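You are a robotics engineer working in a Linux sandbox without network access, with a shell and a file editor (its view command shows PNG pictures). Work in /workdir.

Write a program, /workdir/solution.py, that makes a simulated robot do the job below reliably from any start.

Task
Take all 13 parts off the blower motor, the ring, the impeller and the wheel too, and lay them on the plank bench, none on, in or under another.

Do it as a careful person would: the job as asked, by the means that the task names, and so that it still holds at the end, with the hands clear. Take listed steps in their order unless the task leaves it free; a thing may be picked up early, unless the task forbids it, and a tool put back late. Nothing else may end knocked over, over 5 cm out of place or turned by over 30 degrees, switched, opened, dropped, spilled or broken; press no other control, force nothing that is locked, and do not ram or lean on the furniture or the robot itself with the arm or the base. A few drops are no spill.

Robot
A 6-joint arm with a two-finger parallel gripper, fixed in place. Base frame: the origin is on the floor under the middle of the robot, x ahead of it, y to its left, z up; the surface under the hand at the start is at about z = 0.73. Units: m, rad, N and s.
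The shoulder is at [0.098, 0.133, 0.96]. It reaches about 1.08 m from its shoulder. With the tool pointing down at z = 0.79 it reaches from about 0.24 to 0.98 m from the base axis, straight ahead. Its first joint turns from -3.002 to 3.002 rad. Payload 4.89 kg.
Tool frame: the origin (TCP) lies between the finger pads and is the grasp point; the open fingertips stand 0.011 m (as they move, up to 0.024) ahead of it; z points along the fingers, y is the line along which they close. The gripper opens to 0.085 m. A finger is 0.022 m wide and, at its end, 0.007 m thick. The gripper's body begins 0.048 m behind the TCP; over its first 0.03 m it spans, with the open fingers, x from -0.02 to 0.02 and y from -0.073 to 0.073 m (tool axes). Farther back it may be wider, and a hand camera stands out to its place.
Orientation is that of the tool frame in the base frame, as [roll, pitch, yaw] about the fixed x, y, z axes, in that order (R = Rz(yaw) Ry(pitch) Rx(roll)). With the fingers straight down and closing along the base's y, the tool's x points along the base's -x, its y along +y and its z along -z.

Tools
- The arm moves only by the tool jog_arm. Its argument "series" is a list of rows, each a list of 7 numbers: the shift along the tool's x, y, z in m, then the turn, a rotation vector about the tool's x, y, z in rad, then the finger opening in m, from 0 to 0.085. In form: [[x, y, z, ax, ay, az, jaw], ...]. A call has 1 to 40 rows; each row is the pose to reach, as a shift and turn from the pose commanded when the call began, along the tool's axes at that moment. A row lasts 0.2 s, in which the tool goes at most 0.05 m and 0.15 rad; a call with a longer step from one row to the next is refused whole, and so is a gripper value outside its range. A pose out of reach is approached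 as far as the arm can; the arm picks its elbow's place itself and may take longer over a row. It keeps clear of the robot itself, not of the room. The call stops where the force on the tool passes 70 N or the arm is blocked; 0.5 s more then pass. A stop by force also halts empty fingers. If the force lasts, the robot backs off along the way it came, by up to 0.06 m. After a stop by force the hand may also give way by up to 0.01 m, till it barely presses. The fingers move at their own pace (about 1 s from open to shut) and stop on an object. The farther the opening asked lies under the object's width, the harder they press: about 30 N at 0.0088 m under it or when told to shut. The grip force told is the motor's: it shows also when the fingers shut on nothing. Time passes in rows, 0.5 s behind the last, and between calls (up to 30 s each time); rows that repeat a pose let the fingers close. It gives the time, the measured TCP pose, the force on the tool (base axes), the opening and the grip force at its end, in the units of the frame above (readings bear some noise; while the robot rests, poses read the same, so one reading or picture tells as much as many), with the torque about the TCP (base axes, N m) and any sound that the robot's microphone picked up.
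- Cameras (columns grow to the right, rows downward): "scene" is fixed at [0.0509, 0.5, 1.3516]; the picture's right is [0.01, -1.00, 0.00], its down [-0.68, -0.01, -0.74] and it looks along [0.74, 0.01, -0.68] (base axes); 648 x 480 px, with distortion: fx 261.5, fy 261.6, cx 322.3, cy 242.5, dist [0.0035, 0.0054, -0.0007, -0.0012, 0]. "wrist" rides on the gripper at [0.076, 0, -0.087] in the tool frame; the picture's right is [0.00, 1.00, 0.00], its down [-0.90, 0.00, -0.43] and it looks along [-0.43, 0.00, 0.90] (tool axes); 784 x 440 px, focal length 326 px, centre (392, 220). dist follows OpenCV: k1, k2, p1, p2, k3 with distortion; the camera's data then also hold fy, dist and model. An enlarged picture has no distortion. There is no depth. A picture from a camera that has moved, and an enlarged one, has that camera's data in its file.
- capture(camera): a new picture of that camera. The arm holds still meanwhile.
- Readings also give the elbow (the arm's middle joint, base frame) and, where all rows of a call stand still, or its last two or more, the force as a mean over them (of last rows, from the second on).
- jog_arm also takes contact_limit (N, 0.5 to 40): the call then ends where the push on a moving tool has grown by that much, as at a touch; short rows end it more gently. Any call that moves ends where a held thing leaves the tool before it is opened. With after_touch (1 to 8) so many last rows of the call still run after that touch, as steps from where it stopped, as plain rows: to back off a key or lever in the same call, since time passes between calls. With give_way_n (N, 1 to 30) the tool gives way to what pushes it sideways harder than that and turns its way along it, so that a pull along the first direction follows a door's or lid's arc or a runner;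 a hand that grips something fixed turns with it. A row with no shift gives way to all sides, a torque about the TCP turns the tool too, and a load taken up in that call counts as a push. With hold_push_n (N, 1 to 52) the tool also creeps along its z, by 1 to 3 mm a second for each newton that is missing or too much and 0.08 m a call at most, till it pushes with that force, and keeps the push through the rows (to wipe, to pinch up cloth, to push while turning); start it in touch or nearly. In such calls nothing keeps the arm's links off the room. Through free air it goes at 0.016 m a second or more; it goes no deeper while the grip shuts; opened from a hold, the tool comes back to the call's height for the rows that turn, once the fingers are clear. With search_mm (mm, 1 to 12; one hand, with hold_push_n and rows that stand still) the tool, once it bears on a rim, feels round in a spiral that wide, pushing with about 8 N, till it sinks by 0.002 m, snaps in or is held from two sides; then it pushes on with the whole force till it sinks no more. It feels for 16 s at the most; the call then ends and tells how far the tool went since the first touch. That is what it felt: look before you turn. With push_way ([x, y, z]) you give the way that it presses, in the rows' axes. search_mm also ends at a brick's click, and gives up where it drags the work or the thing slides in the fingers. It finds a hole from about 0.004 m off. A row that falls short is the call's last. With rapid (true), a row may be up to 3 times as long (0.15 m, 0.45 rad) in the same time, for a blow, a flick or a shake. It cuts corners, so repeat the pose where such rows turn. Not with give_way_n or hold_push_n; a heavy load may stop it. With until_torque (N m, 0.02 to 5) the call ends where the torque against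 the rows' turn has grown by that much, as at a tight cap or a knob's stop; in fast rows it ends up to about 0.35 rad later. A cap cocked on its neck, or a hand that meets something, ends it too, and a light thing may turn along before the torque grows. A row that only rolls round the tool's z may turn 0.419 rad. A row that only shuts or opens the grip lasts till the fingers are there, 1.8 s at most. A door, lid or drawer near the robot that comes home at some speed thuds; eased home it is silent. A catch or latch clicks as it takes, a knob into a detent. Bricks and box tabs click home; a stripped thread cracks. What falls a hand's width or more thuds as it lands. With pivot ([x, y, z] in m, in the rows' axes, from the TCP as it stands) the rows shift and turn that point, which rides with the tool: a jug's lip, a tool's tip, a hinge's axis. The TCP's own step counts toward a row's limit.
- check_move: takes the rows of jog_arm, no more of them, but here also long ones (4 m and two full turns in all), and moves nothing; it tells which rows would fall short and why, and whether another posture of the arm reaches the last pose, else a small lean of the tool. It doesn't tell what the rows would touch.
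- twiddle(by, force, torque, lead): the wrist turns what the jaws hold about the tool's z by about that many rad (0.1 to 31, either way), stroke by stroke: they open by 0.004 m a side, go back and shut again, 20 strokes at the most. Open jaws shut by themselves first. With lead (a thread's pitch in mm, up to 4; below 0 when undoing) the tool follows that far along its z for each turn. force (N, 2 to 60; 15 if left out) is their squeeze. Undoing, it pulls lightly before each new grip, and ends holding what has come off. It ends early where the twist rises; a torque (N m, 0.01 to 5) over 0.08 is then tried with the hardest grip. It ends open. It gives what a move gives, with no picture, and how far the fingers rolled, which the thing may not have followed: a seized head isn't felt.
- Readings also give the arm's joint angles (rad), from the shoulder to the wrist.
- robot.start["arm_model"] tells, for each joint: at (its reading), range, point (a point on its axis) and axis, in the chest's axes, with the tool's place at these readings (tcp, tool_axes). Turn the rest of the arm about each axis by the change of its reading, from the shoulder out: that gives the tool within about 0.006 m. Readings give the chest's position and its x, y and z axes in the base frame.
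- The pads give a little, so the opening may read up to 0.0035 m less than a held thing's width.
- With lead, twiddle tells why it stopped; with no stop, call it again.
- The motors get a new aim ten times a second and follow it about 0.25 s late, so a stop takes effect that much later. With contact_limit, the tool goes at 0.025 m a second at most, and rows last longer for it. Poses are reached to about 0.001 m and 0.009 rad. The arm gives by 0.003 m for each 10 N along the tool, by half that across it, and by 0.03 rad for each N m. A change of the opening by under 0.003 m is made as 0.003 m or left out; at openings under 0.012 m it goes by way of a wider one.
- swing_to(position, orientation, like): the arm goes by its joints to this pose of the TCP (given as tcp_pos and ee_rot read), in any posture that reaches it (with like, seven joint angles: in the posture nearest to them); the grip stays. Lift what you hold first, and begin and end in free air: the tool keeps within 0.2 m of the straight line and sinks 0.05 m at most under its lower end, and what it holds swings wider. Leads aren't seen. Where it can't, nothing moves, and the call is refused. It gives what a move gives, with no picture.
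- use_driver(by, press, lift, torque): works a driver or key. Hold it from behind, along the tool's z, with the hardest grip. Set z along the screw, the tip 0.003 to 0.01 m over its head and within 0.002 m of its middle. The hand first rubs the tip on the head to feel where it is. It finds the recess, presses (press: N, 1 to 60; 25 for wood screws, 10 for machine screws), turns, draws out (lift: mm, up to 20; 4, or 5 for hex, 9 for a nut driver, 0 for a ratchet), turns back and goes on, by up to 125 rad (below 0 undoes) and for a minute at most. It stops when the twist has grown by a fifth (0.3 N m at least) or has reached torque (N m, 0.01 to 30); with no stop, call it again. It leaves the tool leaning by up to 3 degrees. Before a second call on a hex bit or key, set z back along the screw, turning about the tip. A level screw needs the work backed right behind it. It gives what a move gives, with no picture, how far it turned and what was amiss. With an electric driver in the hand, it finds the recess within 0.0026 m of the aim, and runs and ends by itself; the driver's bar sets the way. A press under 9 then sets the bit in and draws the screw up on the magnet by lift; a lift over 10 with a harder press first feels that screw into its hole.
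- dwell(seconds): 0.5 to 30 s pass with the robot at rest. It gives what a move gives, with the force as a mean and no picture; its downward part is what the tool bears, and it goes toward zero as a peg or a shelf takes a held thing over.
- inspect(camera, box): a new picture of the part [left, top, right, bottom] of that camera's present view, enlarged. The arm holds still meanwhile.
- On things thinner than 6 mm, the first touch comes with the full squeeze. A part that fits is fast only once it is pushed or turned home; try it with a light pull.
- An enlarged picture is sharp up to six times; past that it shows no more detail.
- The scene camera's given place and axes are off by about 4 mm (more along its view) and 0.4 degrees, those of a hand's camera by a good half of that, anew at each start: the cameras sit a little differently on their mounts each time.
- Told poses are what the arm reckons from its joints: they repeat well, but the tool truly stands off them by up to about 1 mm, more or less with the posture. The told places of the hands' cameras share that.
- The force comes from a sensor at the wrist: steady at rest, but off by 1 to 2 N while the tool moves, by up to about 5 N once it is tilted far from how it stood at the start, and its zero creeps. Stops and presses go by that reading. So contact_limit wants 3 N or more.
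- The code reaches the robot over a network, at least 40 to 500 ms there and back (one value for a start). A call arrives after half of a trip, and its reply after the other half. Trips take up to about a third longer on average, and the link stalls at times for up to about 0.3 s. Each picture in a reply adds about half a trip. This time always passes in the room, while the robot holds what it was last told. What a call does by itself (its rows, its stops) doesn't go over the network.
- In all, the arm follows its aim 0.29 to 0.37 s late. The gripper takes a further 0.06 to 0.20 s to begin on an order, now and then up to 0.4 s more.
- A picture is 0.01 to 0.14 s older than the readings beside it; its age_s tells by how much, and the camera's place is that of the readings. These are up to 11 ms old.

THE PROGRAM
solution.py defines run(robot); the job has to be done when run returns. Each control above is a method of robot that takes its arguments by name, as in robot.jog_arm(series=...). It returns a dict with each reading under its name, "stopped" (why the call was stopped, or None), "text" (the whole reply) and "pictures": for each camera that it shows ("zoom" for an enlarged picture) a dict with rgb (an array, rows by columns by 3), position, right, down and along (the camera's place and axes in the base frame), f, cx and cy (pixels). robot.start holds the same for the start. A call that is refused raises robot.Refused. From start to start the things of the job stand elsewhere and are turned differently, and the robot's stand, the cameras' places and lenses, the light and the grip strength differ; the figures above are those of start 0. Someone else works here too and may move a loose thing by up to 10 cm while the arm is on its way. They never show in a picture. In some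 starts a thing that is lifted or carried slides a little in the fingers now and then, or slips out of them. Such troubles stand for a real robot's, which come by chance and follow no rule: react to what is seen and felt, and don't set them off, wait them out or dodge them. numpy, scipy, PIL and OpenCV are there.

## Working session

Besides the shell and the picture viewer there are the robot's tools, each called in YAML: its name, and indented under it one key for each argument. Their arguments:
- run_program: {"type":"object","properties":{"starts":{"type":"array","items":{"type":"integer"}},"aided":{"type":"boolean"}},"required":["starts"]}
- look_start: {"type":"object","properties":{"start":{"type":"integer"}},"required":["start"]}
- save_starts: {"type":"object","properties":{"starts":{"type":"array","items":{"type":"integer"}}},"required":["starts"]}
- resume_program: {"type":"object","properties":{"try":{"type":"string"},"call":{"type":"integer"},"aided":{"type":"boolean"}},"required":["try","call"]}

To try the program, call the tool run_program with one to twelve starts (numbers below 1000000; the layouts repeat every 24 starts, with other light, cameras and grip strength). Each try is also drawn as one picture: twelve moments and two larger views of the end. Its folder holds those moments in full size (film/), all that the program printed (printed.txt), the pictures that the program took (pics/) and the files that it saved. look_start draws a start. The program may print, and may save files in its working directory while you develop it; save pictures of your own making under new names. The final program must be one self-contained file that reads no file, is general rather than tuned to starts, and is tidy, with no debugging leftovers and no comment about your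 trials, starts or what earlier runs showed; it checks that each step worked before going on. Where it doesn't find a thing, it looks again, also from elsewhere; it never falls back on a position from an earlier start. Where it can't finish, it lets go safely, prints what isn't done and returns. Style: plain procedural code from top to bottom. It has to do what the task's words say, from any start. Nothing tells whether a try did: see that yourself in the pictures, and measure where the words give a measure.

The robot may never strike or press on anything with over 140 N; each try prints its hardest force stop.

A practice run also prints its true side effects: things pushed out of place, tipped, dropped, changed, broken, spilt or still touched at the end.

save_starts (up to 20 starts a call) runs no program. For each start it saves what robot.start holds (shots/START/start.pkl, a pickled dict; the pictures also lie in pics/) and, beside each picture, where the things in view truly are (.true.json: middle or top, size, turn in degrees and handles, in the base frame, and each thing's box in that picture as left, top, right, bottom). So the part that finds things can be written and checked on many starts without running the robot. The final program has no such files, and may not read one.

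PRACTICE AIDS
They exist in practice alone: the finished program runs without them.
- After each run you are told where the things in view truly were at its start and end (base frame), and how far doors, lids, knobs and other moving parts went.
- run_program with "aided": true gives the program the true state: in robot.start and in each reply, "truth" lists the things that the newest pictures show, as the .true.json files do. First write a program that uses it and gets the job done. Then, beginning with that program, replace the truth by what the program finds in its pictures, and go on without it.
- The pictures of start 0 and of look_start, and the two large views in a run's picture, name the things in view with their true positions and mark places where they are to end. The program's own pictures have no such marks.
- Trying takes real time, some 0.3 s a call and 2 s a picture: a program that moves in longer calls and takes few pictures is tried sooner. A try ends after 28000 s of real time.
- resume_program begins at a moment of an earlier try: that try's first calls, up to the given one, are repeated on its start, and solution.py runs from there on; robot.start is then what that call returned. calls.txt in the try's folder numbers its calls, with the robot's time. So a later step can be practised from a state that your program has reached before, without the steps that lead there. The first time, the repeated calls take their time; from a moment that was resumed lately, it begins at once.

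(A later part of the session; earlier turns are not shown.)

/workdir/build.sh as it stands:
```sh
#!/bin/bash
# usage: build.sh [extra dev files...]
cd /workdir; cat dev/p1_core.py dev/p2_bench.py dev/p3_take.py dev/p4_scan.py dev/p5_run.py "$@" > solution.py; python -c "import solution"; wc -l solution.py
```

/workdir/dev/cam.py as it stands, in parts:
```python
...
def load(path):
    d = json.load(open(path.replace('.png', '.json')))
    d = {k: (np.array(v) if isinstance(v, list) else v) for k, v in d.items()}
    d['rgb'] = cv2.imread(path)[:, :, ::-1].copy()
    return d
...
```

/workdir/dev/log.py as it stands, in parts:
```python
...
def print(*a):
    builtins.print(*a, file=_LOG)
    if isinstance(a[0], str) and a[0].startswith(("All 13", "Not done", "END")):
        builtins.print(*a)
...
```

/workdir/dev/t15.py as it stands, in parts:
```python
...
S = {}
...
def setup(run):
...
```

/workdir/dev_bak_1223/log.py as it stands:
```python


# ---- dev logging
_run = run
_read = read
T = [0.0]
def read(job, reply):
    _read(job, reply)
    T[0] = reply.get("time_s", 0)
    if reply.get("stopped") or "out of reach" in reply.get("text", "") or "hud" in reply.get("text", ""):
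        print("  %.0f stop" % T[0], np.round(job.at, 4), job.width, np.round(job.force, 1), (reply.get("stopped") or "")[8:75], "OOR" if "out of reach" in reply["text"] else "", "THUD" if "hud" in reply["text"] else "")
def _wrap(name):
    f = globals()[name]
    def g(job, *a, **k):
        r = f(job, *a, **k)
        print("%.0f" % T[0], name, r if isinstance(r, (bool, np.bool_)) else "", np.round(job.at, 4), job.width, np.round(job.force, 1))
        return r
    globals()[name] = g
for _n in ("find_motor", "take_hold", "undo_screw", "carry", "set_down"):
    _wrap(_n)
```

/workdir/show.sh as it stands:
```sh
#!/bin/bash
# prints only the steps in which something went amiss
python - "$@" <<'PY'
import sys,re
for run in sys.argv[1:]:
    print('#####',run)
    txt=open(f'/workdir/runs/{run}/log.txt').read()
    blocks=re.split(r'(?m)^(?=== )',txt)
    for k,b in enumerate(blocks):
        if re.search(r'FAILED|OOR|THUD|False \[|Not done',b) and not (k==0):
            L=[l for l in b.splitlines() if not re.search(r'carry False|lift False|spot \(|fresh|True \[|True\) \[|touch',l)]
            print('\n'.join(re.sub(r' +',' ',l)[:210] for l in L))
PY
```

```bash
cd /workdir && cat runs/021_start22/log.txt | cut -c1-220; ./show.sh 020_start18 020_start12 020_start0 | cut -c1-180
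```

```text
  fresh [(727, [-0.31, 0.23]), (426, [-0.22, 0.01]), (150, [-0.21, -0.28]), (46, [-0.21, 0.28]), (33, [-0.14, 0.18]), (752, [-0.11, 0.27]), (1414, [-0.02, 0.19])] 7
  fresh [(34, [0.15, 0.0]), (33, [0.37, -0.16])] 9
  499 scan1 [(1148, [[-61, 25], [148, 208], [8, 32]]), (904, [[-13, 47], [-16, 16], [104, 176]]), (97, [[-80, -76], [-214, -177], [4, 8]])]
  lean [ 0.023  -0.      0.1509]
  spot ([-0.26, -0.21], 0.0, True)
513 take_hold True [0.0231 0.0001 0.1513] 0.0076 [-0.2  0.8  0.9]
  526 stop [-0.2601 -0.2093  0.0283] 0.0076 [-0.7  0.5 -4.9] touch  
  fresh [(1034, [-0.32, -0.22])] 8
  545 scan2 [(1198, [[-60, 25], [148, 205], [10, 32]]), (115, [[-87, -76], [-216, -176], [4, 10]])]
545 clear_motor (True, True) [-0.0545  0.0444  0.25  ] 0.0848 [-0.4  0.9 -0.1]
545 tidy_bench True [-0.0545  0.0444  0.25  ] 0.0848 [-0.4  0.9 -0.1]
(True, True) True
== stator
  spot ([-0.22, 0.19], 1.57, True)
560 take_hold True [-0.      0.0006  0.0834] 0.058 [-0.4  0.3  0.1]
  570 stop [-0.2197  0.19    0.0283] 0.058 [-0.1  1.7 -2.6] touch  
  fresh [(1556, [-0.21, 0.2])] 9
END []
##### 020_start18
== belt wheel
 45 stop [-0.1303 -0.0002 0.1528] 0.0 [ 0.5 0. -0.1] LEFT THUD
 TRANSFER FAILED arrived True fallen [(496, [-0.118, 0.014])]
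 69 scan1 [(240, [[-131, -106], [-8, 26], [6, 17]]), (29, [[-96, -87], [-235, -226], [4, 9]])]
 81 scan2 [(271, [[-140, -106], [-8, 27], [6, 19]]), (36, [[-64, -64], [-50, -34], [133, 133]])]
 loose [-0.122 0.0094 0.024 ] yaw -0.76 w 0.0371 op 0.0651 worth 0.0142 drop 0.024 clear 0.050
== impeller
 146 stop [-0.1295 -0.0003 0.1738] 0.0645 [0.4 0.3 0.5] THUD
 148 INJECT carry [-0.1296 -0.0002 0.1736]
 TRANSFER FAILED arrived True fallen [(332, [-0.077, 0.01])]
 173 scan3 [(558, [[-90, -51], [-24, 32], [7, 50]]), (52, [[-98, -88], [-235, -215], [4, 9]])]
 loose [-0.0797 0.0027 0.0279] yaw 0.12 w 0.0561 op 0.0841 worth 0.0012 drop 0.028 clear 0.127
197 reach_down False [-0.0796 0.0028 0.0338] 0.0853 [-1. -1.2 -1.1]
197 take_hold False [-0.0796 0.0028 0.0338] 0.0853 [-1. -1.2 -1.1]
 TRANSFER FAILED arrived True fallen [(332, [-0.077, 0.01])]
 218 scan4 [(538, [[-90, -51], [-24, 32], [6, 50]]), (82, [[-101, -91], [-237, -216], [4, 7]])]
 loose [-0.0797 0.003 0.0278] yaw 0.12 w 0.0563 op 0.0843 worth -0.0015 drop 0.028 clear 0.127
243 reach_down False [-0.0791 0.003 0.0329] 0.0853 [-0.4 -0.1 -0.4]
243 take_hold False [-0.0791 0.003 0.0329] 0.0853 [-0.4 -0.1 -0.4]
 TRANSFER FAILED arrived True fallen [(332, [-0.077, 0.01])]
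 265 scan5 [(568, [[-89, -51], [-24, 31], [6, 50]]), (99, [[-100, -88], [-235, -215], [5, 9]])]
 loose [-0.0797 0.0032 0.044 ] yaw 0.12 w 0.0550 op 0.0830 worth -0.0034 drop 0.044 clear 0.127
 289 stop [-0.0795 0.0037 0.0755] 0.0139 [-0.3 0.3 -0.4] LEFT 
 TRANSFER FAILED arrived True fallen []
 313 scan6 [(505, [[-87, -51], [-20, 34], [7, 49]]), (30, [[-99, -92], [-230, -218], [4, 8]])]
 loose [-0.0793 0.0065 0.044 ] yaw 0.02 w 0.0549 op 0.0829 worth -0.0025 drop 0.044 clear 0.127
 344 stop [-0.1799 0.0484 0.1097] 0.0087 [ 0.1 -1.3 0.7] LEFT 
 TRANSFER FAILED arrived True fallen [(1117, [-0.112, 0.002])]
 368 scan7 [(185, [[-134, -79], [-28, 25], [8, 16]]), (57, [[-98, -87], [-236, -218], [4, 8]]), (45, [[-134, -117], [-28, -14], [9, 13]]), (38, [[-111, -104], [-4, 2], [8, 12]])]
 380 scan8 [(371, [[-136, -79], [-29, 27], [9, 19]]), (48, [[-111, -104], [-4, 2], [11, 15]])]
 loose [-0.1075 -0.001 0.0206] yaw 0.03 w 0.0575 op 0.0850 worth 0.0105 drop 0.021 clear 0.050
== right bell screw
 543 INJECT carry [-0.1527 0.0151 0.0614]
 TRANSFER FAILED arrived True fallen [(39, [-0.127, 0.005])]
 569 scan9 [(44, [[-96, -87], [-236, -227], [5, 8]]), (43, [[-133, -127], [-5, 4], [8, 14]])]
 582 scan10 [(66, [[-135, -125], [-5, 4], [12, 13]])]
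 loose [-0.1299 -0.0004 0.0255] yaw 0.84 w 0.0107 op 0.0387 worth 0.0177 drop 0.025 clear 0.050
 611 stop [-0.1313 -0.2457 0.0907] 0.0 [-0.9 0.3 -0.3] LEFT 
 TRANSFER FAILED arrived True fallen [(58, [-0.217, -0.286])]
== left bell screw
 633 stop [-0.0023 0.0403 0.1439] 0.0 [-0.5 -0.1 0.2] LEFT 
633 undo_screw False [-0.0023 0.0403 0.1439] 0.0 [-0.5 -0.1 0.2]
 TRANSFER FAILED arrived False fallen []
 656 scan11 [(29, [[-93, -86], [-234, -219], [6, 10]])]
 804 scan12 [(86, [[-100, -87], [-234, -216], [4, 9]])]
== copper wire ring
 865 stop [ 0.0001 -0.0002 0.1885] 0.0152 [-1.2 0. 0.3] LEFT 
 TRANSFER FAILED arrived False fallen []
 894 scan13 [(891, [[-25, 26], [-25, 26], [99, 107]]), (34, [[-93, -87], [-236, -229], [5, 7]])]
 949 scan14 [(82, [[-101, -88], [-235, -217], [4, 9]])]
== rotor
 1004 stop [-0.1297 -0.0004 0.2019] 0.0161 [0.5 0.6 0.7] THUD
 1006 INJECT carry [-0.1297 -0.0004 0.2018]
 TRANSFER FAILED arrived True fallen [(770, [-0.145, 0.003])]
 1030 scan15 [(247, [[-128, -103], [-18, 11], [6, 29]]), (62, [[-98, -87], [-235, -216], [4, 8]])]
 1042 scan16 [(876, [[-220, -103], [-17, 12], [15, 31]])]
 loose [-0.1375 -0.003 0.0246] yaw 0.05 w 0.0311 op 0.0591 worth 0.0116 drop 0.025 clear 0.050
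 1073 INJECT carry [-0.1301 -0.0001 0.0909]
 TRANSFER FAILED arrived True fallen [(682, [-0.16, -0.003])]
 1096 scan17 [(904, [[-234, -118], [-21, 7], [6, 30]])]
 loose [-0.1763 -0.0107 0.0254] yaw 0.15 w 0.0057 op 0.0337 worth 0.0109 drop 0.025 clear 0.050
== stator
 1166 INJECT carry [-0.1551 -0.0527 0.0536]
1176 set_down False [-0.2694 0.07 0.0536] 0.058 [ 0.6 -1.1 0.8]
 1185 INJECT lift [-0.2697 0.0706 0.1064]
 TRANSFER FAILED arrived True fallen [(1161, [-0.304, 0.059])]
 1212 scan18 [(83, [[-101, -88], [-237, -215], [4, 9]])]
== burnt wire ring
 1237 INJECT carry [-0.1301 -0. 0.0745]
 TRANSFER FAILED arrived True fallen [(588, [-0.106, 0.003])]
 1262 scan19 [(687, [[-131, -85], [-23, 22], [6, 12]]), (38, [[-100, -95], [-227, -216], [4, 7]])]
 1275 scan20 [(920, [[-226, -153], [134, 192], [11, 31]]), (677, [[-131, -85], [-22, 23], [6, 12]])]
 loose [-0.1075 0.0005 0.0228] yaw 0.43 w 0.0460 op 0.0740 worth 0.0077 drop 0.023 clear 0.050
== capacitor
 1376 INJECT lift [-0.0341 0.0623 0.1014]
 1381 stop [-0.097 0.0208 0.1006] 0.0 [-0.5 0.9 0.7] LEFT 
 TRANSFER FAILED arrived True fallen [(531, [-0.33, -0.07])]
 1405 scan21 [(421, [[-54, -29], [44, 70], [74, 86]]), (81, [[-135, -127], [-168, -136], [4, 12]]), (73, [[-99, -88], [-237, -216], [4, 8]])]
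 loose [-0.0416 0.0568 0.0869] yaw 0.44 w 0.0269 op 0.0549 worth 0.0145 drop 0.052 clear 0.110
 1465 scan22 [(48, [[-134, -129], [-156, -141], [4, 11]]), (30, [[-93, -88], [-236, -228], [4, 8]])]
##### 020_start12
== belt wheel
 47 INJECT carry [-0.3196 0.2205 0.0502]
 TRANSFER FAILED arrived True fallen [(482, [-0.318, 0.229])]
 70 scan1 []
== copper wire ring
 406 stop [-0.1299 -0.0002 0.1647] 0.0152 [-0.1 0.3 -0.2] LEFT THUD
 TRANSFER FAILED arrived True fallen [(799, [-0.124, 0.007])]
 429 scan2 [(402, [[-125, -102], [-23, 26], [6, 11]]), (176, [[-117, -89], [187, 219], [12, 32]])]
 440 scan3 [(844, [[-152, -102], [-25, 27], [6, 11]]), (432, [[-155, -91], [183, 219], [8, 30]])]
 loose [-0.1266 0.0005 0.0215] yaw -0.08 w 0.0531 op 0.0811 worth 0.0073 drop 0.022 clear 0.050
== rotor
 540 stop [-0.26 0.1 0.0528] 0.0 [-0.6 0. -0.9] LEFT 
540 set_down False [-0.26 0.1 0.0528] 0.0 [-0.6 0. -0.9]
 TRANSFER FAILED arrived True fallen [(884, [-0.251, 0.111])]
 563 scan4 [(186, [[-117, -89], [188, 219], [15, 32]])]
== stator
 588 INJECT carry [-0.3092 0.0323 0.0638]
 TRANSFER FAILED arrived True fallen [(1484, [-0.286, 0.044])]
 612 scan5 [(190, [[-117, -89], [188, 220], [14, 32]])]
== burnt wire ring
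 638 INJECT carry [-0.2259 -0.1092 0.0474]
 TRANSFER FAILED arrived True fallen [(538, [-0.186, -0.06])]
 661 scan6 [(179, [[-117, -89], [190, 217], [15, 32]])]
== capacitor
 714 INJECT lift [-0.0341 0.0618 0.1009]
 718 stop [-0.1058 0.0154 0.1004] 0.0 [ 0.5 0.9 -0.9] LEFT 
 TRANSFER FAILED arrived True fallen [(447, [-0.154, 0.039])]
 740 scan7 [(175, [[-118, -89], [191, 217], [12, 28]]), (103, [[-77, -61], [-185, -171], [14, 19]])]
 752 scan8 [(823, [[-154, -88], [182, 242], [11, 34]]), (531, [[-275, -211], [85, 118], [9, 31]]), (479, [[-210, -166], [-86, -42], [4, 12]]), (355, [[-181, -131], [10, 52], [8, 22
 loose [-0.153 0.0324 0.0214] yaw 2.14 w 0.0534 op 0.0814 worth 0.0119 drop 0.021 clear 0.050
##### 020_start0
== belt wheel
 45 stop [-0.0779 -0.0006 0.2082] 0.0421 [-0.7 -0.1 -0.4] THUD
 47 INJECT carry [-0.0778 -0.0006 0.2079]
 TRANSFER FAILED arrived True fallen [(19542, [0.003, -0.398])]
 71 scan1 [(461, [[-87, -29], [-221, -112], [6, 6]])]
== right bell screw
 217 stop [-0.1308 0.0001 0.1675] 0.0184 [-0.5 -0.6 -0.2] THUD
 219 INJECT carry [-0.1305 -0. 0.1677]
 TRANSFER FAILED arrived True fallen [(41, [-0.079, -0.009])]
 244 scan2 [(71, [[-88, -73], [-19, -1], [6, 15]])]
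 258 scan3 [(64, [[-88, -79], [-19, -9], [12, 13]])]
 loose [-0.0837 -0.0137 0.0255] yaw 0.15 w 0.0106 op 0.0386 worth 0.0170 drop 0.025 clear 0.116
== copper wire ring
 490 INJECT lift [-0.0001 -0.0001 0.1983]
 TRANSFER FAILED arrived True fallen [(699, [-0.329, 0.212])]
 515 scan4 [(845, [[-26, 25], [-25, 26], [99, 108]]), (253, [[-124, -107], [-166, -113], [6, 20]]), (36, [[-85, -75], [-221, -214], [11, 15]])]
 538 stop [-0.1294 0.0005 0.0926] 0.0235 [-1.6 -0.5 0.2] LEFT THUD
 TRANSFER FAILED arrived True fallen [(918, [-0.128, 0.002])]
 564 scan5 [(330, [[-124, -103], [-27, 22], [4, 11]]), (222, [[-121, -108], [-165, -114], [5, 20]]), (59, [[-84, -75], [-222, -214], [12, 15]])]
 577 scan6 [(1252, [[-170, -110], [-181, -92], [14, 31]]), (756, [[-153, -103], [-28, 24], [4, 15]]), (96, [[-252, -238], [-47, -13], [10, 17]])]
 loose [-0.1285 -0.002 0.0217] yaw 0.87 w 0.0522 op 0.0802 worth 0.0079 drop 0.022 clear 0.050
== shaft bearing
 644 stop [-0.1036 -0.0006 0.2027] 0.0308 [-0.8 -0.1 0. ] THUD
 646 INJECT carry [-0.1036 -0.0007 0.2026]
 TRANSFER FAILED arrived True fallen [(439, [-0.026, 0.263])]
 671 scan7 [(220, [[-121, -107], [-164, -115], [8, 22]]), (81, [[-125, -112], [-11, 11], [4, 8]]), (75, [[-31, -29], [204, 228], [6, 6]]), (49, [[-85, -76], [-222, -215], [10, 14]]
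== rotor
 695 stop [-0.1425 0.0103 0.1524] 0.0159 [-1.8 -0.6 0.5] THUD
 696 INJECT carry [-0.1423 0.0101 0.1526]
 TRANSFER FAILED arrived True fallen [(1209, [-0.102, -0.099])]
 720 scan8 [(1051, [[-120, -70], [-165, -68], [6, 35]]), (49, [[-125, -115], [-5, 11], [4, 8]]), (33, [[-84, -75], [-220, -216], [12, 13]])]
 loose [-0.0926 -0.0958 0.0303] yaw 1.39 w 0.0427 op 0.0707 worth 0.0082 drop 0.030 clear 0.057
743 reach_down False [-0.0921 -0.0952 0.0374] 0.0713 [-0.5 -0.4 -0.5]
743 take_hold False [-0.0921 -0.0952 0.0374] 0.0713 [-0.5 -0.4 -0.5]
 TRANSFER FAILED arrived True fallen [(1209, [-0.102, -0.099])]
 766 scan9 [(993, [[-121, -69], [-173, -77], [6, 32]]), (53, [[-84, -75], [-223, -217], [8, 13]]), (24, [[-127, -121], [-4, 11], [4, 5]])]
 loose [-0.1053 -0.1165 0.0245] yaw -1.92 w 0.0328 op 0.0608 worth 0.0013 drop 0.024 clear 0.050
794 reach_down False [-0.1054 -0.1161 0.0407] 0.0613 [-0.4 -0.1 -0.3]
794 take_hold False [-0.1054 -0.1161 0.0407] 0.0613 [-0.4 -0.1 -0.3]
 TRANSFER FAILED arrived True fallen [(1209, [-0.102, -0.099])]
 818 scan10 [(1005, [[-122, -69], [-176, -71], [6, 31]]), (68, [[-84, -74], [-222, -212], [13, 18]]), (41, [[-126, -117], [-11, 11], [4, 7]])]
 loose [-0.0941 -0.0978 0.0244] yaw 0.89 w 0.0333 op 0.0613 worth 0.0062 drop 0.024 clear 0.050
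 882 scan11 [(623, [[-119, -76], [-220, -139], [11, 36]]), (99, [[-128, -112], [-11, 11], [4, 8]])]
== stator
910 set_down False [-0.3292 0.1009 0.0721] 0.0581 [-0.8 -0.4 -0.7]
 TRANSFER FAILED arrived True fallen [(1114, [-0.337, 0.098])]
 935 scan12 [(617, [[-121, -75], [-221, -140], [12, 33]]), (63, [[-126, -114], [-5, 11], [4, 8]])]
== connector block
 1081 INJECT carry [-0.1539 0.0775 0.0994]
 TRANSFER FAILED arrived True fallen [(279, [-0.115, 0.054])]
 1106 scan13 [(675, [[-121, -75], [-220, -138], [7, 30]]), (148, [[-125, -107], [30, 73], [6, 20]]), (27, [[-126, -118], [-16, 6], [4, 5]])]
 1118 scan14 [(638, [[-121, -75], [-220, -139], [13, 31]]), (84, [[-125, -111], [-16, 6], [4, 7]]), (63, [[-121, -108], [32, 63], [17, 21]])]
All 13 parts lie apart on the bench.
END 1127.3
```

```bash
cd /workdir && ls shots | head -40; python - <<'E'
import json,glob,pickle,numpy as np,sys
sys.path.insert(0,'/workdir/dev')
from t15 import *
for run in ['020_start%d'%s for s in (0,4,12,18,22,23)]:
    s=run.split('start')[1]
    T=None
    for f in glob.glob(f'/workdir/shots/{s}/**/*.true.json',recursive=True):
        d=json.load(open(f))
        for t in (d if isinstance(d,list) else d.get('things',[])):
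            if 'driver' in str(t.get('name','')): T=t
    job,front=setup(run)
    P=[p for p in S['patches'](job.foreign,100) if np.linalg.norm(job.grid[p].mean(0)-job.origin)<0.45]
    print(run, T and {k:T[k] for k in T if k!='box'}, [np.round((job.grid[p].min(0)+job.grid[p].max(0))/2,3) for p in P])
E
```

```text
0
1
10
11
12
13
14
15
16
17
18
19
2
20
21
22
23
24
25
26
27
28
29
3
30
31
4
5
6
7
8
9
020_start0 {'name': 'cross screwdriver', 'centre': [0.68, 0.188, 0.745], 'size': [0.204, 0.034, 0.031], 'yaw': 78.0, 'tilt': 0, 'foot_top_z': [0.73, 0.761], 'handles': [[0.668, 0.133, 0.745]]} [array([0.675, 0.155, 0.731])]
020_start4 {'name': 'cross screwdriver', 'centre': [0.739, 0.153, 0.745], 'size': [0.204, 0.034, 0.031], 'yaw': 102.0, 'tilt': 0, 'foot_top_z': [0.73, 0.761], 'handles': [[0.751, 0.098, 0.745]]} [array([0.753, 0.13 , 0.73 ])]
020_start12 None [array([0.696, 0.106, 0.731])]
020_start18 {'name': 'cross screwdriver', 'centre': [0.68, 0.246, 0.745], 'size': [0.204, 0.034, 0.031], 'yaw': 120.0, 'tilt': 0, 'foot_top_z': [0.73, 0.761], 'handles': [[0.709, 0.197, 0.745]]} [array([0.692, 0.232, 0.729])]
020_start22 None [array([0.593, 0.161, 0.73 ])]
020_start23 {'name': 'cross screwdriver', 'centre': [0.632, 0.188, 0.745], 'size': [0.204, 0.034, 0.031], 'yaw': 67.0, 'tilt': 0, 'foot_top_z': [0.73, 0.761], 'handles': [[0.61, 0.136, 0.745]]} [array([0.614, 0.137, 0.729])]
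```

```bash
cd /workdir && ./build.sh dev/log.py dev/inject.py
```

```text
1101 solution.py
```

run_program:
  starts: [97,98,101,102,104,106,107,109]

```text
start 97: the program ran to its end; ended at 1188 s after 470 calls; force stops 1, the hardest at 79 N; side effects: none; picture: runs/022_start97/film.png
truly, at the start (base frame, m): plank bench top [0.75, -0.09, 0.73], turned -90.0 degrees; burnt wire ring middle [0.78, 0.4, 0.777], turned -90.0 degrees; round stator middle [0.78, 0.4, 0.805], turned -90.0 degrees; aluminium end bell middle [0.78, 0.4, 0.841], turned -90.0 degrees; bell screw middle [0.78, 0.44, 0.842], turned -90.0 degrees; black impeller middle [0.78, 0.4, 0.872], turned -90.0 degrees; rusty belt wheel middle [0.78, 0.4, 0.887], turned -90.0 degrees; old white capacitor middle [0.746, 0.462, 0.787], turned -90.0 degrees; beige connector block middle [0.744, 0.338, 0.776], turned -90.0 degrees; cross screwdriver middle [0.626, 0.212, 0.745], turned 88.0 degrees
truly, at the end (base frame, m): plank bench top [0.75, -0.09, 0.73], turned -90.0 degrees; bronze sleeve middle [0.541, 0.199, 0.74], turned -92.0 degrees; burnt wire ring middle [0.469, 0.642, 0.736], turned -90.0 degrees; round stator middle [0.489, 0.736, 0.75], turned -90.0 degrees; cage rotor middle [0.491, 0.496, 0.746], turned -89.0 degrees; shaft bearing middle [0.449, 0.111, 0.733], turned -90.0 degrees; aluminium end bell middle [0.48, 0.31, 0.746], turned -89.0 degrees; copper wire ring middle [0.68, 0.62, 0.736], turned -135.0 degrees; bell screw middle [0.459, 0.559, 0.738], turned 131.0 degrees; bell screw middle [0.52, 0.14, 0.738], turned 8.0 degrees; black impeller middle [0.721, 0.169, 0.737], turned -90.0 degrees; rusty belt wheel middle [0.45, 0.189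, 0.738], turned -90.0 degrees; old white capacitor middle [0.544, 0.578, 0.743], turned 110.0 degrees; beige connector block middle [0.648, 0.403, 0.741], turned -84.0 degrees
All 13 parts lie apart on the bench.
END 1186.4

start 98: the program ran to its end; ended at 801 s after 341 calls; force stops 0; side effects: none; picture: runs/022_start98/film.png
truly, at the start (base frame, m): plank bench top [0.7, 0.01, 0.73], turned -90.0 degrees; burnt wire ring middle [0.73, 0.5, 0.777], turned -90.0 degrees; round stator middle [0.73, 0.5, 0.805], turned -90.0 degrees; aluminium end bell middle [0.73, 0.5, 0.841], turned -90.0 degrees; black impeller middle [0.73, 0.5, 0.872], turned -90.0 degrees; rusty belt wheel middle [0.73, 0.5, 0.887], turned -90.0 degrees; old white capacitor middle [0.696, 0.562, 0.787], turned -90.0 degrees; beige connector block middle [0.694, 0.438, 0.776], turned -90.0 degrees; cross screwdriver middle [0.611, 0.272, 0.745], turned 73.0 degrees
truly, at the end (base frame, m): plank bench top [0.7, 0.01, 0.73], turned -90.0 degrees; bronze sleeve middle [0.459, 0.619, 0.74], turned -136.0 degrees; burnt wire ring middle [0.58, 0.71, 0.736], turned -135.0 degrees; round stator middle [0.481, 0.151, 0.75], turned -92.0 degrees; cage rotor middle [0.494, 0.301, 0.746], turned -90.0 degrees; shaft bearing middle [0.518, 0.641, 0.733], turned -25.0 degrees; aluminium end bell middle [0.43, 0.409, 0.746], turned -90.0 degrees; copper wire ring middle [0.399, 0.559, 0.736], turned -90.0 degrees; bell screw middle [0.703, 0.538, 0.769], turned -18.0 degrees; bell screw middle [0.396, 0.639, 0.734], turned 100.0 degrees; black impeller middle [0.499, 0.769, 0.737], turned -135.0 degrees; rusty belt wheel middle [0.399, 0.71, 0.738], turned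 -95.0 degrees; old white capacitor middle [0.59, 0.629, 0.752], turned -90.0 degrees; beige connector block middle [0.6, 0.5, 0.741], turned -90.0 degrees
Not done: a loose part still lies on or against the motor; not all parts can be seen to lie apart.
END 800.6

start 101: the program ran to its end; ended at 737 s after 289 calls; force stops 0; side effects: none; picture: runs/022_start101/film.png
truly, at the start (base frame, m): plank bench top [0.6, -0.04, 0.73], turned -90.0 degrees; burnt wire ring middle [0.63, 0.45, 0.777], turned -90.0 degrees; round stator middle [0.63, 0.45, 0.805], turned -90.0 degrees; cage rotor middle [0.63, 0.45, 0.837], turned -90.0 degrees; aluminium end bell middle [0.63, 0.45, 0.841], turned -90.0 degrees; bell screw middle [0.63, 0.49, 0.842], turned -90.0 degrees; bell screw middle [0.63, 0.411, 0.842], turned -90.0 degrees; black impeller middle [0.63, 0.45, 0.872], turned -90.0 degrees; rusty belt wheel middle [0.63, 0.45, 0.887], turned -90.0 degrees; old white capacitor middle [0.596, 0.512, 0.787], turned -90.0 degrees; beige connector block middle [0.594, 0.388, 0.776], turned -90.0 degrees; cross screwdriver middle [0.579, 0.178, 0.745], turned 117.0 degrees
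truly, at the end (base frame, m): plank bench top [0.6, -0.04, 0.73], turned -90.0 degrees; bronze sleeve middle [0.481, 0.331, 0.74], turned -93.0 degrees; burnt wire ring middle [0.479, 0.224, 0.736], turned -91.0 degrees; round stator middle [0.31, 0.341, 0.75], turned -90.0 degrees; cage rotor middle [0.449, 0.604, 0.746], turned -85.0 degrees; shaft bearing middle [0.35, 0.16, 0.733], turned -90.0 degrees; aluminium end bell middle [0.33, 0.601, 0.746], turned -90.0 degrees; copper wire ring middle [0.57, 0.691, 0.736], turned -90.0 degrees; bell screw middle [0.419, 0.171, 0.738], turned 109.0 degrees; bell screw middle [0.519, 0.741, 0.738], turned 108.0 degrees; black impeller middle [0.311, 0.23, 0.737], turned -90.0 degrees; rusty belt wheel middle [0.499, 0.16, 0.738], turned -90.0 degrees; old white capacitor middle [0.31, 0.5, 0.752], turned -90.0 degrees; beige connector block middle [0.373, 0.43, 0.741], turned -83.0 degrees
All 13 parts lie apart on the bench.
END 736.2

start 102: the program ran to its end; ended at 917 s after 348 calls; force stops 0; side effects: none; picture: runs/022_start102/film.png
truly, at the start (base frame, m): plank bench top [0.6, -0.04, 0.73], turned -90.0 degrees; burnt wire ring middle [0.63, 0.45, 0.777], turned -90.0 degrees; round stator middle [0.63, 0.45, 0.805], turned -90.0 degrees; aluminium end bell middle [0.63, 0.45, 0.841], turned -90.0 degrees; black impeller middle [0.63, 0.45, 0.872], turned -90.0 degrees; rusty belt wheel middle [0.63, 0.45, 0.887], turned -90.0 degrees; old white capacitor middle [0.596, 0.512, 0.787], turned -90.0 degrees; beige connector block middle [0.594, 0.388, 0.776], turned -90.0 degrees; cross screwdriver middle [0.624, 0.058, 0.745], turned 110.0 degrees
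truly, at the end (base frame, m): plank bench top [0.6, -0.04, 0.73], turned -90.0 degrees; bronze sleeve middle [0.301, 0.569, 0.74], turned -90.0 degrees; burnt wire ring middle [0.451, 0.711, 0.736], turned -90.0 degrees; round stator middle [0.51, 0.424, 0.75], turned -86.0 degrees; cage rotor middle [0.331, 0.648, 0.746], turned -93.0 degrees; shaft bearing middle [0.42, 0.15, 0.733], turned -136.0 degrees; aluminium end bell middle [0.34, 0.75, 0.746], turned -113.0 degrees; copper wire ring middle [0.57, 0.68, 0.736], turned -90.0 degrees; bell screw middle [0.371, 0.191, 0.738], turned 10.0 degrees; bell screw middle [0.52, 0.74, 0.738], turned 104.0 degrees; black impeller middle [0.5, 0.16, 0.737], turned -90.0 degrees; rusty belt wheel middle [0.301, 0.24, 0.738], turned -90.0 degrees; old white capacitor middle [0.3, 0.501, 0.752], turned -90.0 degrees; beige connector block middle [0.301, 0.329, 0.741], turned -90.0 degrees
All 13 parts lie apart on the bench.
END 915.9

start 104: the program ran to its end; ended at 999 s after 422 calls; force stops 0; side effects: none; picture: runs/022_start104/film.png
truly, at the start (base frame, m): plank bench top [0.7, -0.04, 0.73], turned -90.0 degrees; burnt wire ring middle [0.73, 0.45, 0.777], turned -90.0 degrees; round stator middle [0.73, 0.45, 0.805], turned -90.0 degrees; aluminium end bell middle [0.73, 0.45, 0.841], turned -90.0 degrees; black impeller middle [0.73, 0.45, 0.872], turned -90.0 degrees; rusty belt wheel middle [0.73, 0.45, 0.887], turned -90.0 degrees; old white capacitor middle [0.696, 0.512, 0.787], turned -90.0 degrees; beige connector block middle [0.694, 0.388, 0.776], turned -90.0 degrees
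truly, at the end (base frame, m): plank bench top [0.7, -0.04, 0.73], turned -90.0 degrees; bronze sleeve middle [0.44, 0.761, 0.74], turned -90.0 degrees; burnt wire ring middle [0.481, 0.467, 0.736], turned -89.0 degrees; round stator middle [0.41, 0.35, 0.75], turned -90.0 degrees; cage rotor middle [0.531, 0.326, 0.746], turned 103.0 degrees; shaft bearing middle [0.512, 0.516, 0.733], turned -89.0 degrees; aluminium end bell middle [0.64, 0.671, 0.746], turned -135.0 degrees; copper wire ring middle [0.619, 0.27, 0.736], turned -90.0 degrees; bell screw middle [0.4, 0.26, 0.738], turned 1.0 degrees; bell screw middle [0.61, 0.15, 0.738], turned 99.0 degrees; black impeller middle [0.518, 0.73, 0.737], turned -90.0 degrees; rusty belt wheel middle [0.42, 0.681, 0.738], turned -97.0 degrees; old white capacitor middle [0.5, 0.64, 0.752], turned -85.0 degrees; beige connector block middle [0.596, 0.472, 0.741], turned -93.0 degrees
All 13 parts lie apart on the bench.
END 998.8

start 106: the program ran to its end; ended at 961 s after 368 calls; force stops 0; side effects: none; picture: runs/022_start106/film.png
truly, at the start (base frame, m): plank bench top [0.6, 0.01, 0.73], turned -90.0 degrees; burnt wire ring middle [0.63, 0.5, 0.777], turned -90.0 degrees; round stator middle [0.63, 0.5, 0.805], turned -90.0 degrees; cage rotor middle [0.63, 0.5, 0.837], turned -90.0 degrees; aluminium end bell middle [0.63, 0.5, 0.841], turned -90.0 degrees; bell screw middle [0.63, 0.46, 0.842], turned -90.0 degrees; black impeller middle [0.63, 0.5, 0.872], turned -90.0 degrees; rusty belt wheel middle [0.63, 0.5, 0.887], turned -90.0 degrees; old white capacitor middle [0.596, 0.562, 0.787], turned -90.0 degrees; beige connector block middle [0.594, 0.438, 0.776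], turned -90.0 degrees; cross screwdriver middle [0.597, 0.215, 0.745], turned 89.0 degrees
truly, at the end (base frame, m): plank bench top [0.6, 0.01, 0.73], turned -90.0 degrees; bronze sleeve middle [0.481, 0.27, 0.74], turned -90.0 degrees; burnt wire ring middle [0.46, 0.17, 0.736], turned -90.0 degrees; round stator middle [0.32, 0.424, 0.75], turned -113.0 degrees; cage rotor middle [0.34, 0.232, 0.746], turned -87.0 degrees; shaft bearing middle [0.57, 0.28, 0.733], turned -135.0 degrees; aluminium end bell middle [0.34, 0.64, 0.746], turned -90.0 degrees; copper wire ring middle [0.55, 0.74, 0.736], turned -135.0 degrees; bell screw middle [0.52, 0.21, 0.738], turned 13.0 degrees; bell screw middle [0.353, 0.33, 0.734], turned 128.0 degrees; black impeller middle [0.458, 0.79, 0.737], turned -135.0 degrees; rusty belt wheel middle [0.376, 0.746, 0.738], turned -88.0 degrees; old white capacitor middle [0.439, 0.699, 0.752], turned -90.0 degrees; beige connector block middle [0.419, 0.319, 0.741], turned -90.0 degrees
All 13 parts lie apart on the bench.
END 959.7

start 107: the program ran to its end; ended at 936 s after 401 calls; force stops 0; side effects: none; picture: runs/022_start107/film.png
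truly, at the start (base frame, m): plank bench top [0.6, -0.04, 0.73], turned -90.0 degrees; burnt wire ring middle [0.63, 0.45, 0.777], turned -90.0 degrees; round stator middle [0.63, 0.45, 0.805], turned -90.0 degrees; aluminium end bell middle [0.63, 0.45, 0.841], turned -90.0 degrees; bell screw middle [0.63, 0.411, 0.842], turned -90.0 degrees; black impeller middle [0.63, 0.45, 0.872], turned -90.0 degrees; rusty belt wheel middle [0.63, 0.45, 0.887], turned -90.0 degrees; old white capacitor middle [0.596, 0.512, 0.787], turned -90.0 degrees; beige connector block middle [0.594, 0.388, 0.776], turned -90.0 degrees; cross screwdriver middle [0.636, 0.068, 0.745], turned 122.0 degrees
truly, at the end (base frame, m): plank bench top [0.6, -0.04, 0.73], turned -90.0 degrees; bronze sleeve middle [0.51, 0.174, 0.739], turned -106.0 degrees; burnt wire ring middle [0.421, 0.611, 0.736], turned -90.0 degrees; round stator middle [0.311, 0.321, 0.75], turned -90.0 degrees; cage rotor middle [0.351, 0.178, 0.746], turned -93.0 degrees; shaft bearing middle [0.581, 0.71, 0.733], turned -135.0 degrees; aluminium end bell middle [0.51, 0.074, 0.746], turned -51.0 degrees; copper wire ring middle [0.571, 0.201, 0.736], turned -90.0 degrees; bell screw middle [0.421, 0.73, 0.738], turned 109.0 degrees; bell screw middle [0.309, 0.24, 0.738], turned 170.0 degrees; black impeller middle [0.311, 0.671, 0.737], turned -90.0 degrees; rusty belt wheel middle [0.501, 0.738, 0.738], turned -93.0 degrees; old white capacitor middle [0.311, 0.582, 0.752], turned -88.0 degrees; beige connector block middle [0.517, 0.44, 0.741], turned -95.0 degrees
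All 13 parts lie apart on the bench.
END 934.9

start 109: the program ran to its end; ended at 949 s after 353 calls; force stops 0; side effects: none; picture: runs/022_start109/film.png
truly, at the start (base frame, m): plank bench top [0.7, -0.54, 0.73], turned -90.0 degrees; round stator middle [0.73, -0.05, 0.805], turned -90.0 degrees; aluminium end bell middle [0.73, -0.05, 0.841], turned -90.0 degrees; black impeller middle [0.73, -0.05, 0.872], turned -90.0 degrees; rusty belt wheel middle [0.73, -0.05, 0.887], turned -90.0 degrees; old white capacitor middle [0.696, 0.012, 0.787], turned -90.0 degrees; beige connector block middle [0.694, -0.112, 0.776], turned -90.0 degrees
truly, at the end (base frame, m): plank bench top [0.7, -0.54, 0.73], turned -90.0 degrees; bronze sleeve middle [0.62, 0.131, 0.74], turned -90.0 degrees; burnt wire ring middle [0.446, -0.095, 0.736], turned -90.0 degrees; round stator middle [0.41, -0.009, 0.75], turned -90.0 degrees; cage rotor middle [0.531, -0.233, 0.746], turned -93.0 degrees; shaft bearing middle [0.41, -0.169, 0.733], turned -91.0 degrees; aluminium end bell middle [0.548, 0.052, 0.746], turned -88.0 degrees; copper wire ring middle [0.671, 0.19, 0.736], turned -90.0 degrees; bell screw middle [0.4, 0.159, 0.738], turned 118.0 degrees; bell screw middle [0.491, -0.32, 0.738], turned 141.0 degrees; black impeller middle [0.579, -0.339, 0.737], turned -90.0 degrees; rusty belt wheel middle [0.42, -0.25, 0.738], turned -21.0 degrees; old white capacitor middle [0.531, -0.15, 0.752], turned -90.0 degrees; beige connector block middle [0.531, -0.048, 0.741], turned -90.0 degrees
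All 13 parts lie apart on the bench.
END 947.0
```

```bash
cd /workdir; ./show.sh 022_start97 022_start98 | cut -c1-200
```

```text
##### 022_start97
== right bell screw
 209 INJECT lift [-0.0001 -0.0393 0.1544]
 TRANSFER FAILED arrived False fallen []
 236 scan1 [(164, [[-4, 5], [-44, -35], [121, 125]]), (108, [[-157, -145], [-201, -155], [4, 17]]), (20, [[-59, -45], [-208, -203], [4, 8]])]
 369 scan2 [(115, [[-157, -150], [-195, -150], [5, 16]])]
== left bell screw
 485 INJECT carry [-0.1327 0.0737 0.0608]
 TRANSFER FAILED arrived True fallen [(40, [-0.127, 0.041])]
 509 scan3 [(159, [[-155, -140], [-201, -143], [5, 19]])]
 520 scan4 [(290, [[-153, -147], [-168, -86], [4, 14]]), (61, [[-135, -126], [30, 40], [9, 15]])]
 loose [-0.1301 0.0351 0.0255] yaw 0.47 w 0.0104 op 0.0384 worth 0.0176 drop 0.025 clear 0.050
== rotor
 lean [-0.0064 0. 0.1376]
 686 INJECT lift [-0.0061 -0.0008 0.202 ]
 TRANSFER FAILED arrived False fallen []
 712 scan5 [(214, [[-159, -140], [-205, -131], [4, 14]]), (202, [[-93, -73], [197, 240], [4, 9]]), (119, [[-5, 4], [-5, 5], [105, 166]]), (25, [[-73, -57], [-210, -204], [4, 8]])]
 lean [-0.0064 0. 0.1376]
 764 scan6 [(233, [[-94, -73], [198, 240], [4, 11]]), (196, [[-155, -141], [-201, -141], [4, 17]]), (32, [[56, 57], [-52, -26], [46, 50]]), (25, [[-73, -45], [-210, -204], [4, 8]])]
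 loose [ 0.0568 -0.0388 0.0599] yaw -0.01 w 0.0273 op 0.0553 worth 0.0150 drop 0.025 clear 0.110
784 take_hold False [ 0.0574 -0.0394 0.0602] 0.0 [0.4 0.5 0.2]
 TRANSFER FAILED arrived True fallen []
 804 scan7 [(231, [[-93, -74], [198, 242], [4, 10]]), (216, [[-157, -140], [-202, -142], [4, 19]])]
== stator
 828 INJECT carry [-0.1656 0.1399 0.0533]
838 set_down False [-0.1404 0.1298 0.0533] 0.058 [ 0.4 1. -2.8]
 850 INJECT carry [-0.22 -0.0006 0.0537]
 TRANSFER FAILED arrived True fallen [(1383, [-0.215, 0.011])]
 877 scan8 [(237, [[-92, -73], [196, 239], [5, 11]]), (203, [[-155, -140], [-201, -140], [4, 17]])]
 888 scan9 [(1096, [[-327, -269], [-133, -42], [14, 32]]), (890, [[-330, -230], [78, 110], [14, 32]]), (861, [[-249, -191], [-31, 56], [6, 40]]), (399, [[-155, -146], [-189, -89], [4, 10]]), (119, [[-
 loose [-0.2188 0.0023 0.032 ] yaw 1.28 w 0.0594 op 0.0850 worth 0.0112 drop 0.032 clear 0.050
== burnt wire ring
 961 INJECT carry [-0.3109 0.239 0.0899]
 TRANSFER FAILED arrived True fallen [(603, [-0.31, 0.243])]
 984 scan10 [(256, [[-92, -73], [194, 241], [4, 11]]), (168, [[-155, -139], [-199, -149], [4, 18]])]
== capacitor
 1038 INJECT lift [-0.0346 0.0622 0.1005]
 1043 stop [-0.0474 0.0547 0.1086] 0.0 [0.2 0.8 0.9] stopped in row 3: the force on the tool passed its limit at 79 N (the 
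 TRANSFER FAILED arrived True fallen [(532, [-0.176, 0.004])]
 1065 scan11 [(204, [[-92, -73], [197, 242], [4, 10]]), (134, [[-156, -141], [-200, -154], [4, 20]]), (21, [[-143, -140], [-129, -110], [4, 17]])]
 1076 scan12 [(691, [[-308, -269], [-133, -42], [15, 31]]), (452, [[-167, -141], [-200, -87], [4, 14]]), (317, [[-204, -152], [-20, 17], [8, 21]]), (248, [[-290, -230], [93, 101], [13, 17]]), (197, [[
 loose [-0.1753 -0.0034 0.0248] yaw -0.44 w 0.0294 op 0.0574 worth 0.0131 drop 0.025 clear 0.050
== connector block
 1145 INJECT carry [-0.1252 -0.0285 0.0999]
 TRANSFER FAILED arrived True fallen [(316, [-0.13, 0.009])]
 1168 scan13 [(226, [[-94, -73], [197, 240], [4, 10]]), (174, [[-156, -141], [-202, -141], [4, 16]]), (162, [[-125, -115], [-11, 28], [6, 20]]), (26, [[-72, -45], [-210, -204], [4, 7]])]
 1179 scan14 [(224, [[-95, -73], [194, 244], [4, 12]]), (163, [[-156, -140], [-201, -146], [4, 17]]), (31, [[-125, -120], [-11, 1], [14, 20]]), (23, [[-143, -141], [-121, -105], [4, 9]])]
All 13 parts lie apart on the bench.
END 1186.4
##### 022_start98
== left bell screw
 307 stop [-0.0526 0.0235 0.1678] 0.0185 [0.3 0.4 0.2] THUD
 308 INJECT carry [-0.0526 0.0235 0.1678]
 TRANSFER FAILED arrived False fallen []
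 332 scan1 [(305, [[-116, -88], [-216, -130], [5, 16]]), (42, [[-27, -21], [37, 44], [40, 44]])]
332 clear_motor (True, False) [-0.0551 0.0422 0.2496] 0.0851 [ 0.4 -0.2 0.2]
== shaft bearing
 416 stop [-0.1043 -0.0004 0.2034] 0.0296 [0. 0.2 0.6] THUD
 418 INJECT carry [-0.1039 -0.0001 0.2035]
 TRANSFER FAILED arrived True fallen [(87, [-0.075, 0.005])]
 438 scan2 [(264, [[-115, -88], [-213, -130], [4, 24]]), (136, [[-86, -67], [-11, 10], [4, 6]]), (36, [[-26, -22], [36, 44], [41, 45]])]
450 take_hold False [-0.0003 -0.0005 0.1273] 0.0104 [-0.3 0.1 0.5]
 TRANSFER FAILED arrived True fallen [(87, [-0.075, 0.005])]
 469 scan3 [(294, [[-115, -88], [-214, -129], [6, 14]]), (121, [[-86, -67], [-11, 11], [6, 12]]), (44, [[-26, -21], [36, 43], [43, 46]])]
 loose [-0.0743 -0. 0.0252] yaw -0.03 w 0.0220 op 0.0380 worth 0.0067 drop 0.025 clear 0.095
 500 INJECT carry [-0.2302 0.1755 0.051 ]
 TRANSFER FAILED arrived True fallen [(134, [-0.209, 0.142])]
 520 scan4 [(294, [[-116, -89], [-215, -132], [4, 15]]), (45, [[-26, -21], [36, 44], [39, 44]])]
520 clear_motor (True, False) [-0.0555 0.043 0.2498] 0.0851 [ 0.1 -0.1 0.2]
== stator
 580 INJECT carry [-0.1297 -0.0005 0.0801]
 TRANSFER FAILED arrived True fallen [(1475, [-0.116, 0.004])]
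 600 scan5 [(353, [[-114, -93], [-35, 19], [6, 43]]), (310, [[-129, -89], [-215, -130], [5, 15]]), (61, [[-28, -18], [36, 44], [40, 47]])]
600 clear_motor (True, False) [-0.0549 0.0428 0.2499] 0.0851 [0.3 0. 0.8]
 610 scan6 [(700, [[-154, -96], [-37, 21], [36, 40]]), (628, [[-235, -177], [-213, -181], [9, 33]]), (284, [[-112, -87], [-202, -130], [4, 11]]), (116, [[-219, -201], [130, 147], [4, 7]]), (43, [[-27,
 loose [-0.1246 -0.0078 0.0353] yaw 1.58 w 0.0589 op 0.0850 worth 0.0125 drop 0.035 clear 0.050
== connector block
 764 INJECT carry [-0.1419 -0.0217 0.0585]
 TRANSFER FAILED arrived True fallen [(349, [-0.124, 0.005])]
 784 scan7 [(248, [[-116, -88], [-214, -132], [4, 18]]), (114, [[-123, -118], [-15, 15], [6, 6]]), (43, [[-26, -21], [36, 43], [39, 44]])]
784 clear_motor (True, False) [-0.055 0.0427 0.2491] 0.0851 [ 0.1 -0.6 0.2]
 793 scan8 [(276, [[-116, -88], [-217, -130], [5, 12]]), (63, [[-33, -19], [35, 44], [39, 45]])]
793 clear_motor (True, False) [-0.0544 0.0424 0.2494] 0.0851 [ 0. -0.4 0.2]
Not done: a loose part still lies on or against the motor; not all parts can be seen to lie apart.
END 800.6
```

```bash
cd /workdir && python - <<'E'
import pickle,cv2,numpy as np
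P=pickle.load(open('runs/022_start98/scan8.pkl','rb'))
ims=[cv2.resize(P[i]['rgb'][90:350,240:560,::-1],None,fx=2,fy=2,interpolation=cv2.INTER_CUBIC) for i in (0,1)]
cv2.imwrite('pics/a.png',np.uint8(255*(np.hstack(ims)/255)**0.7))
p=np.load('runs/022_start98/scan8.npy'); p=p[np.hypot(p[:,0]+.027,p[:,1]-.04)<0.02]
print(np.round(p[::3]*1000,1).tolist())
E
```

```text
[[-19.1, 40.9, 39.1], [-20.4, 43.4, 39.4], [-20.9, 44.0, 39.4], [-21.3, 44.4, 40.2], [-21.4, 38.0, 43.4], [-21.7, 36.5, 39.9], [-21.8, 39.1, 43.1], [-22.2, 42.7, 42.2], [-22.2, 40.1, 43.5], [-22.5, 36.3, 41.9], [-22.6, 42.5, 43.4], [-23.2, 40.1, 43.9], [-24.0, 36.0, 41.9], [-24.8, 37.3, 43.8], [-25.2, 38.3, 43.8], [-25.5, 39.6, 44.7], [-30.5, 36.6, 40.2], [-31.5, 36.1, 40.7], [-32.0, 37.8, 39.4], [-32.5, 37.3, 40.2], [-33.0, 36.8, 40.5]]
```

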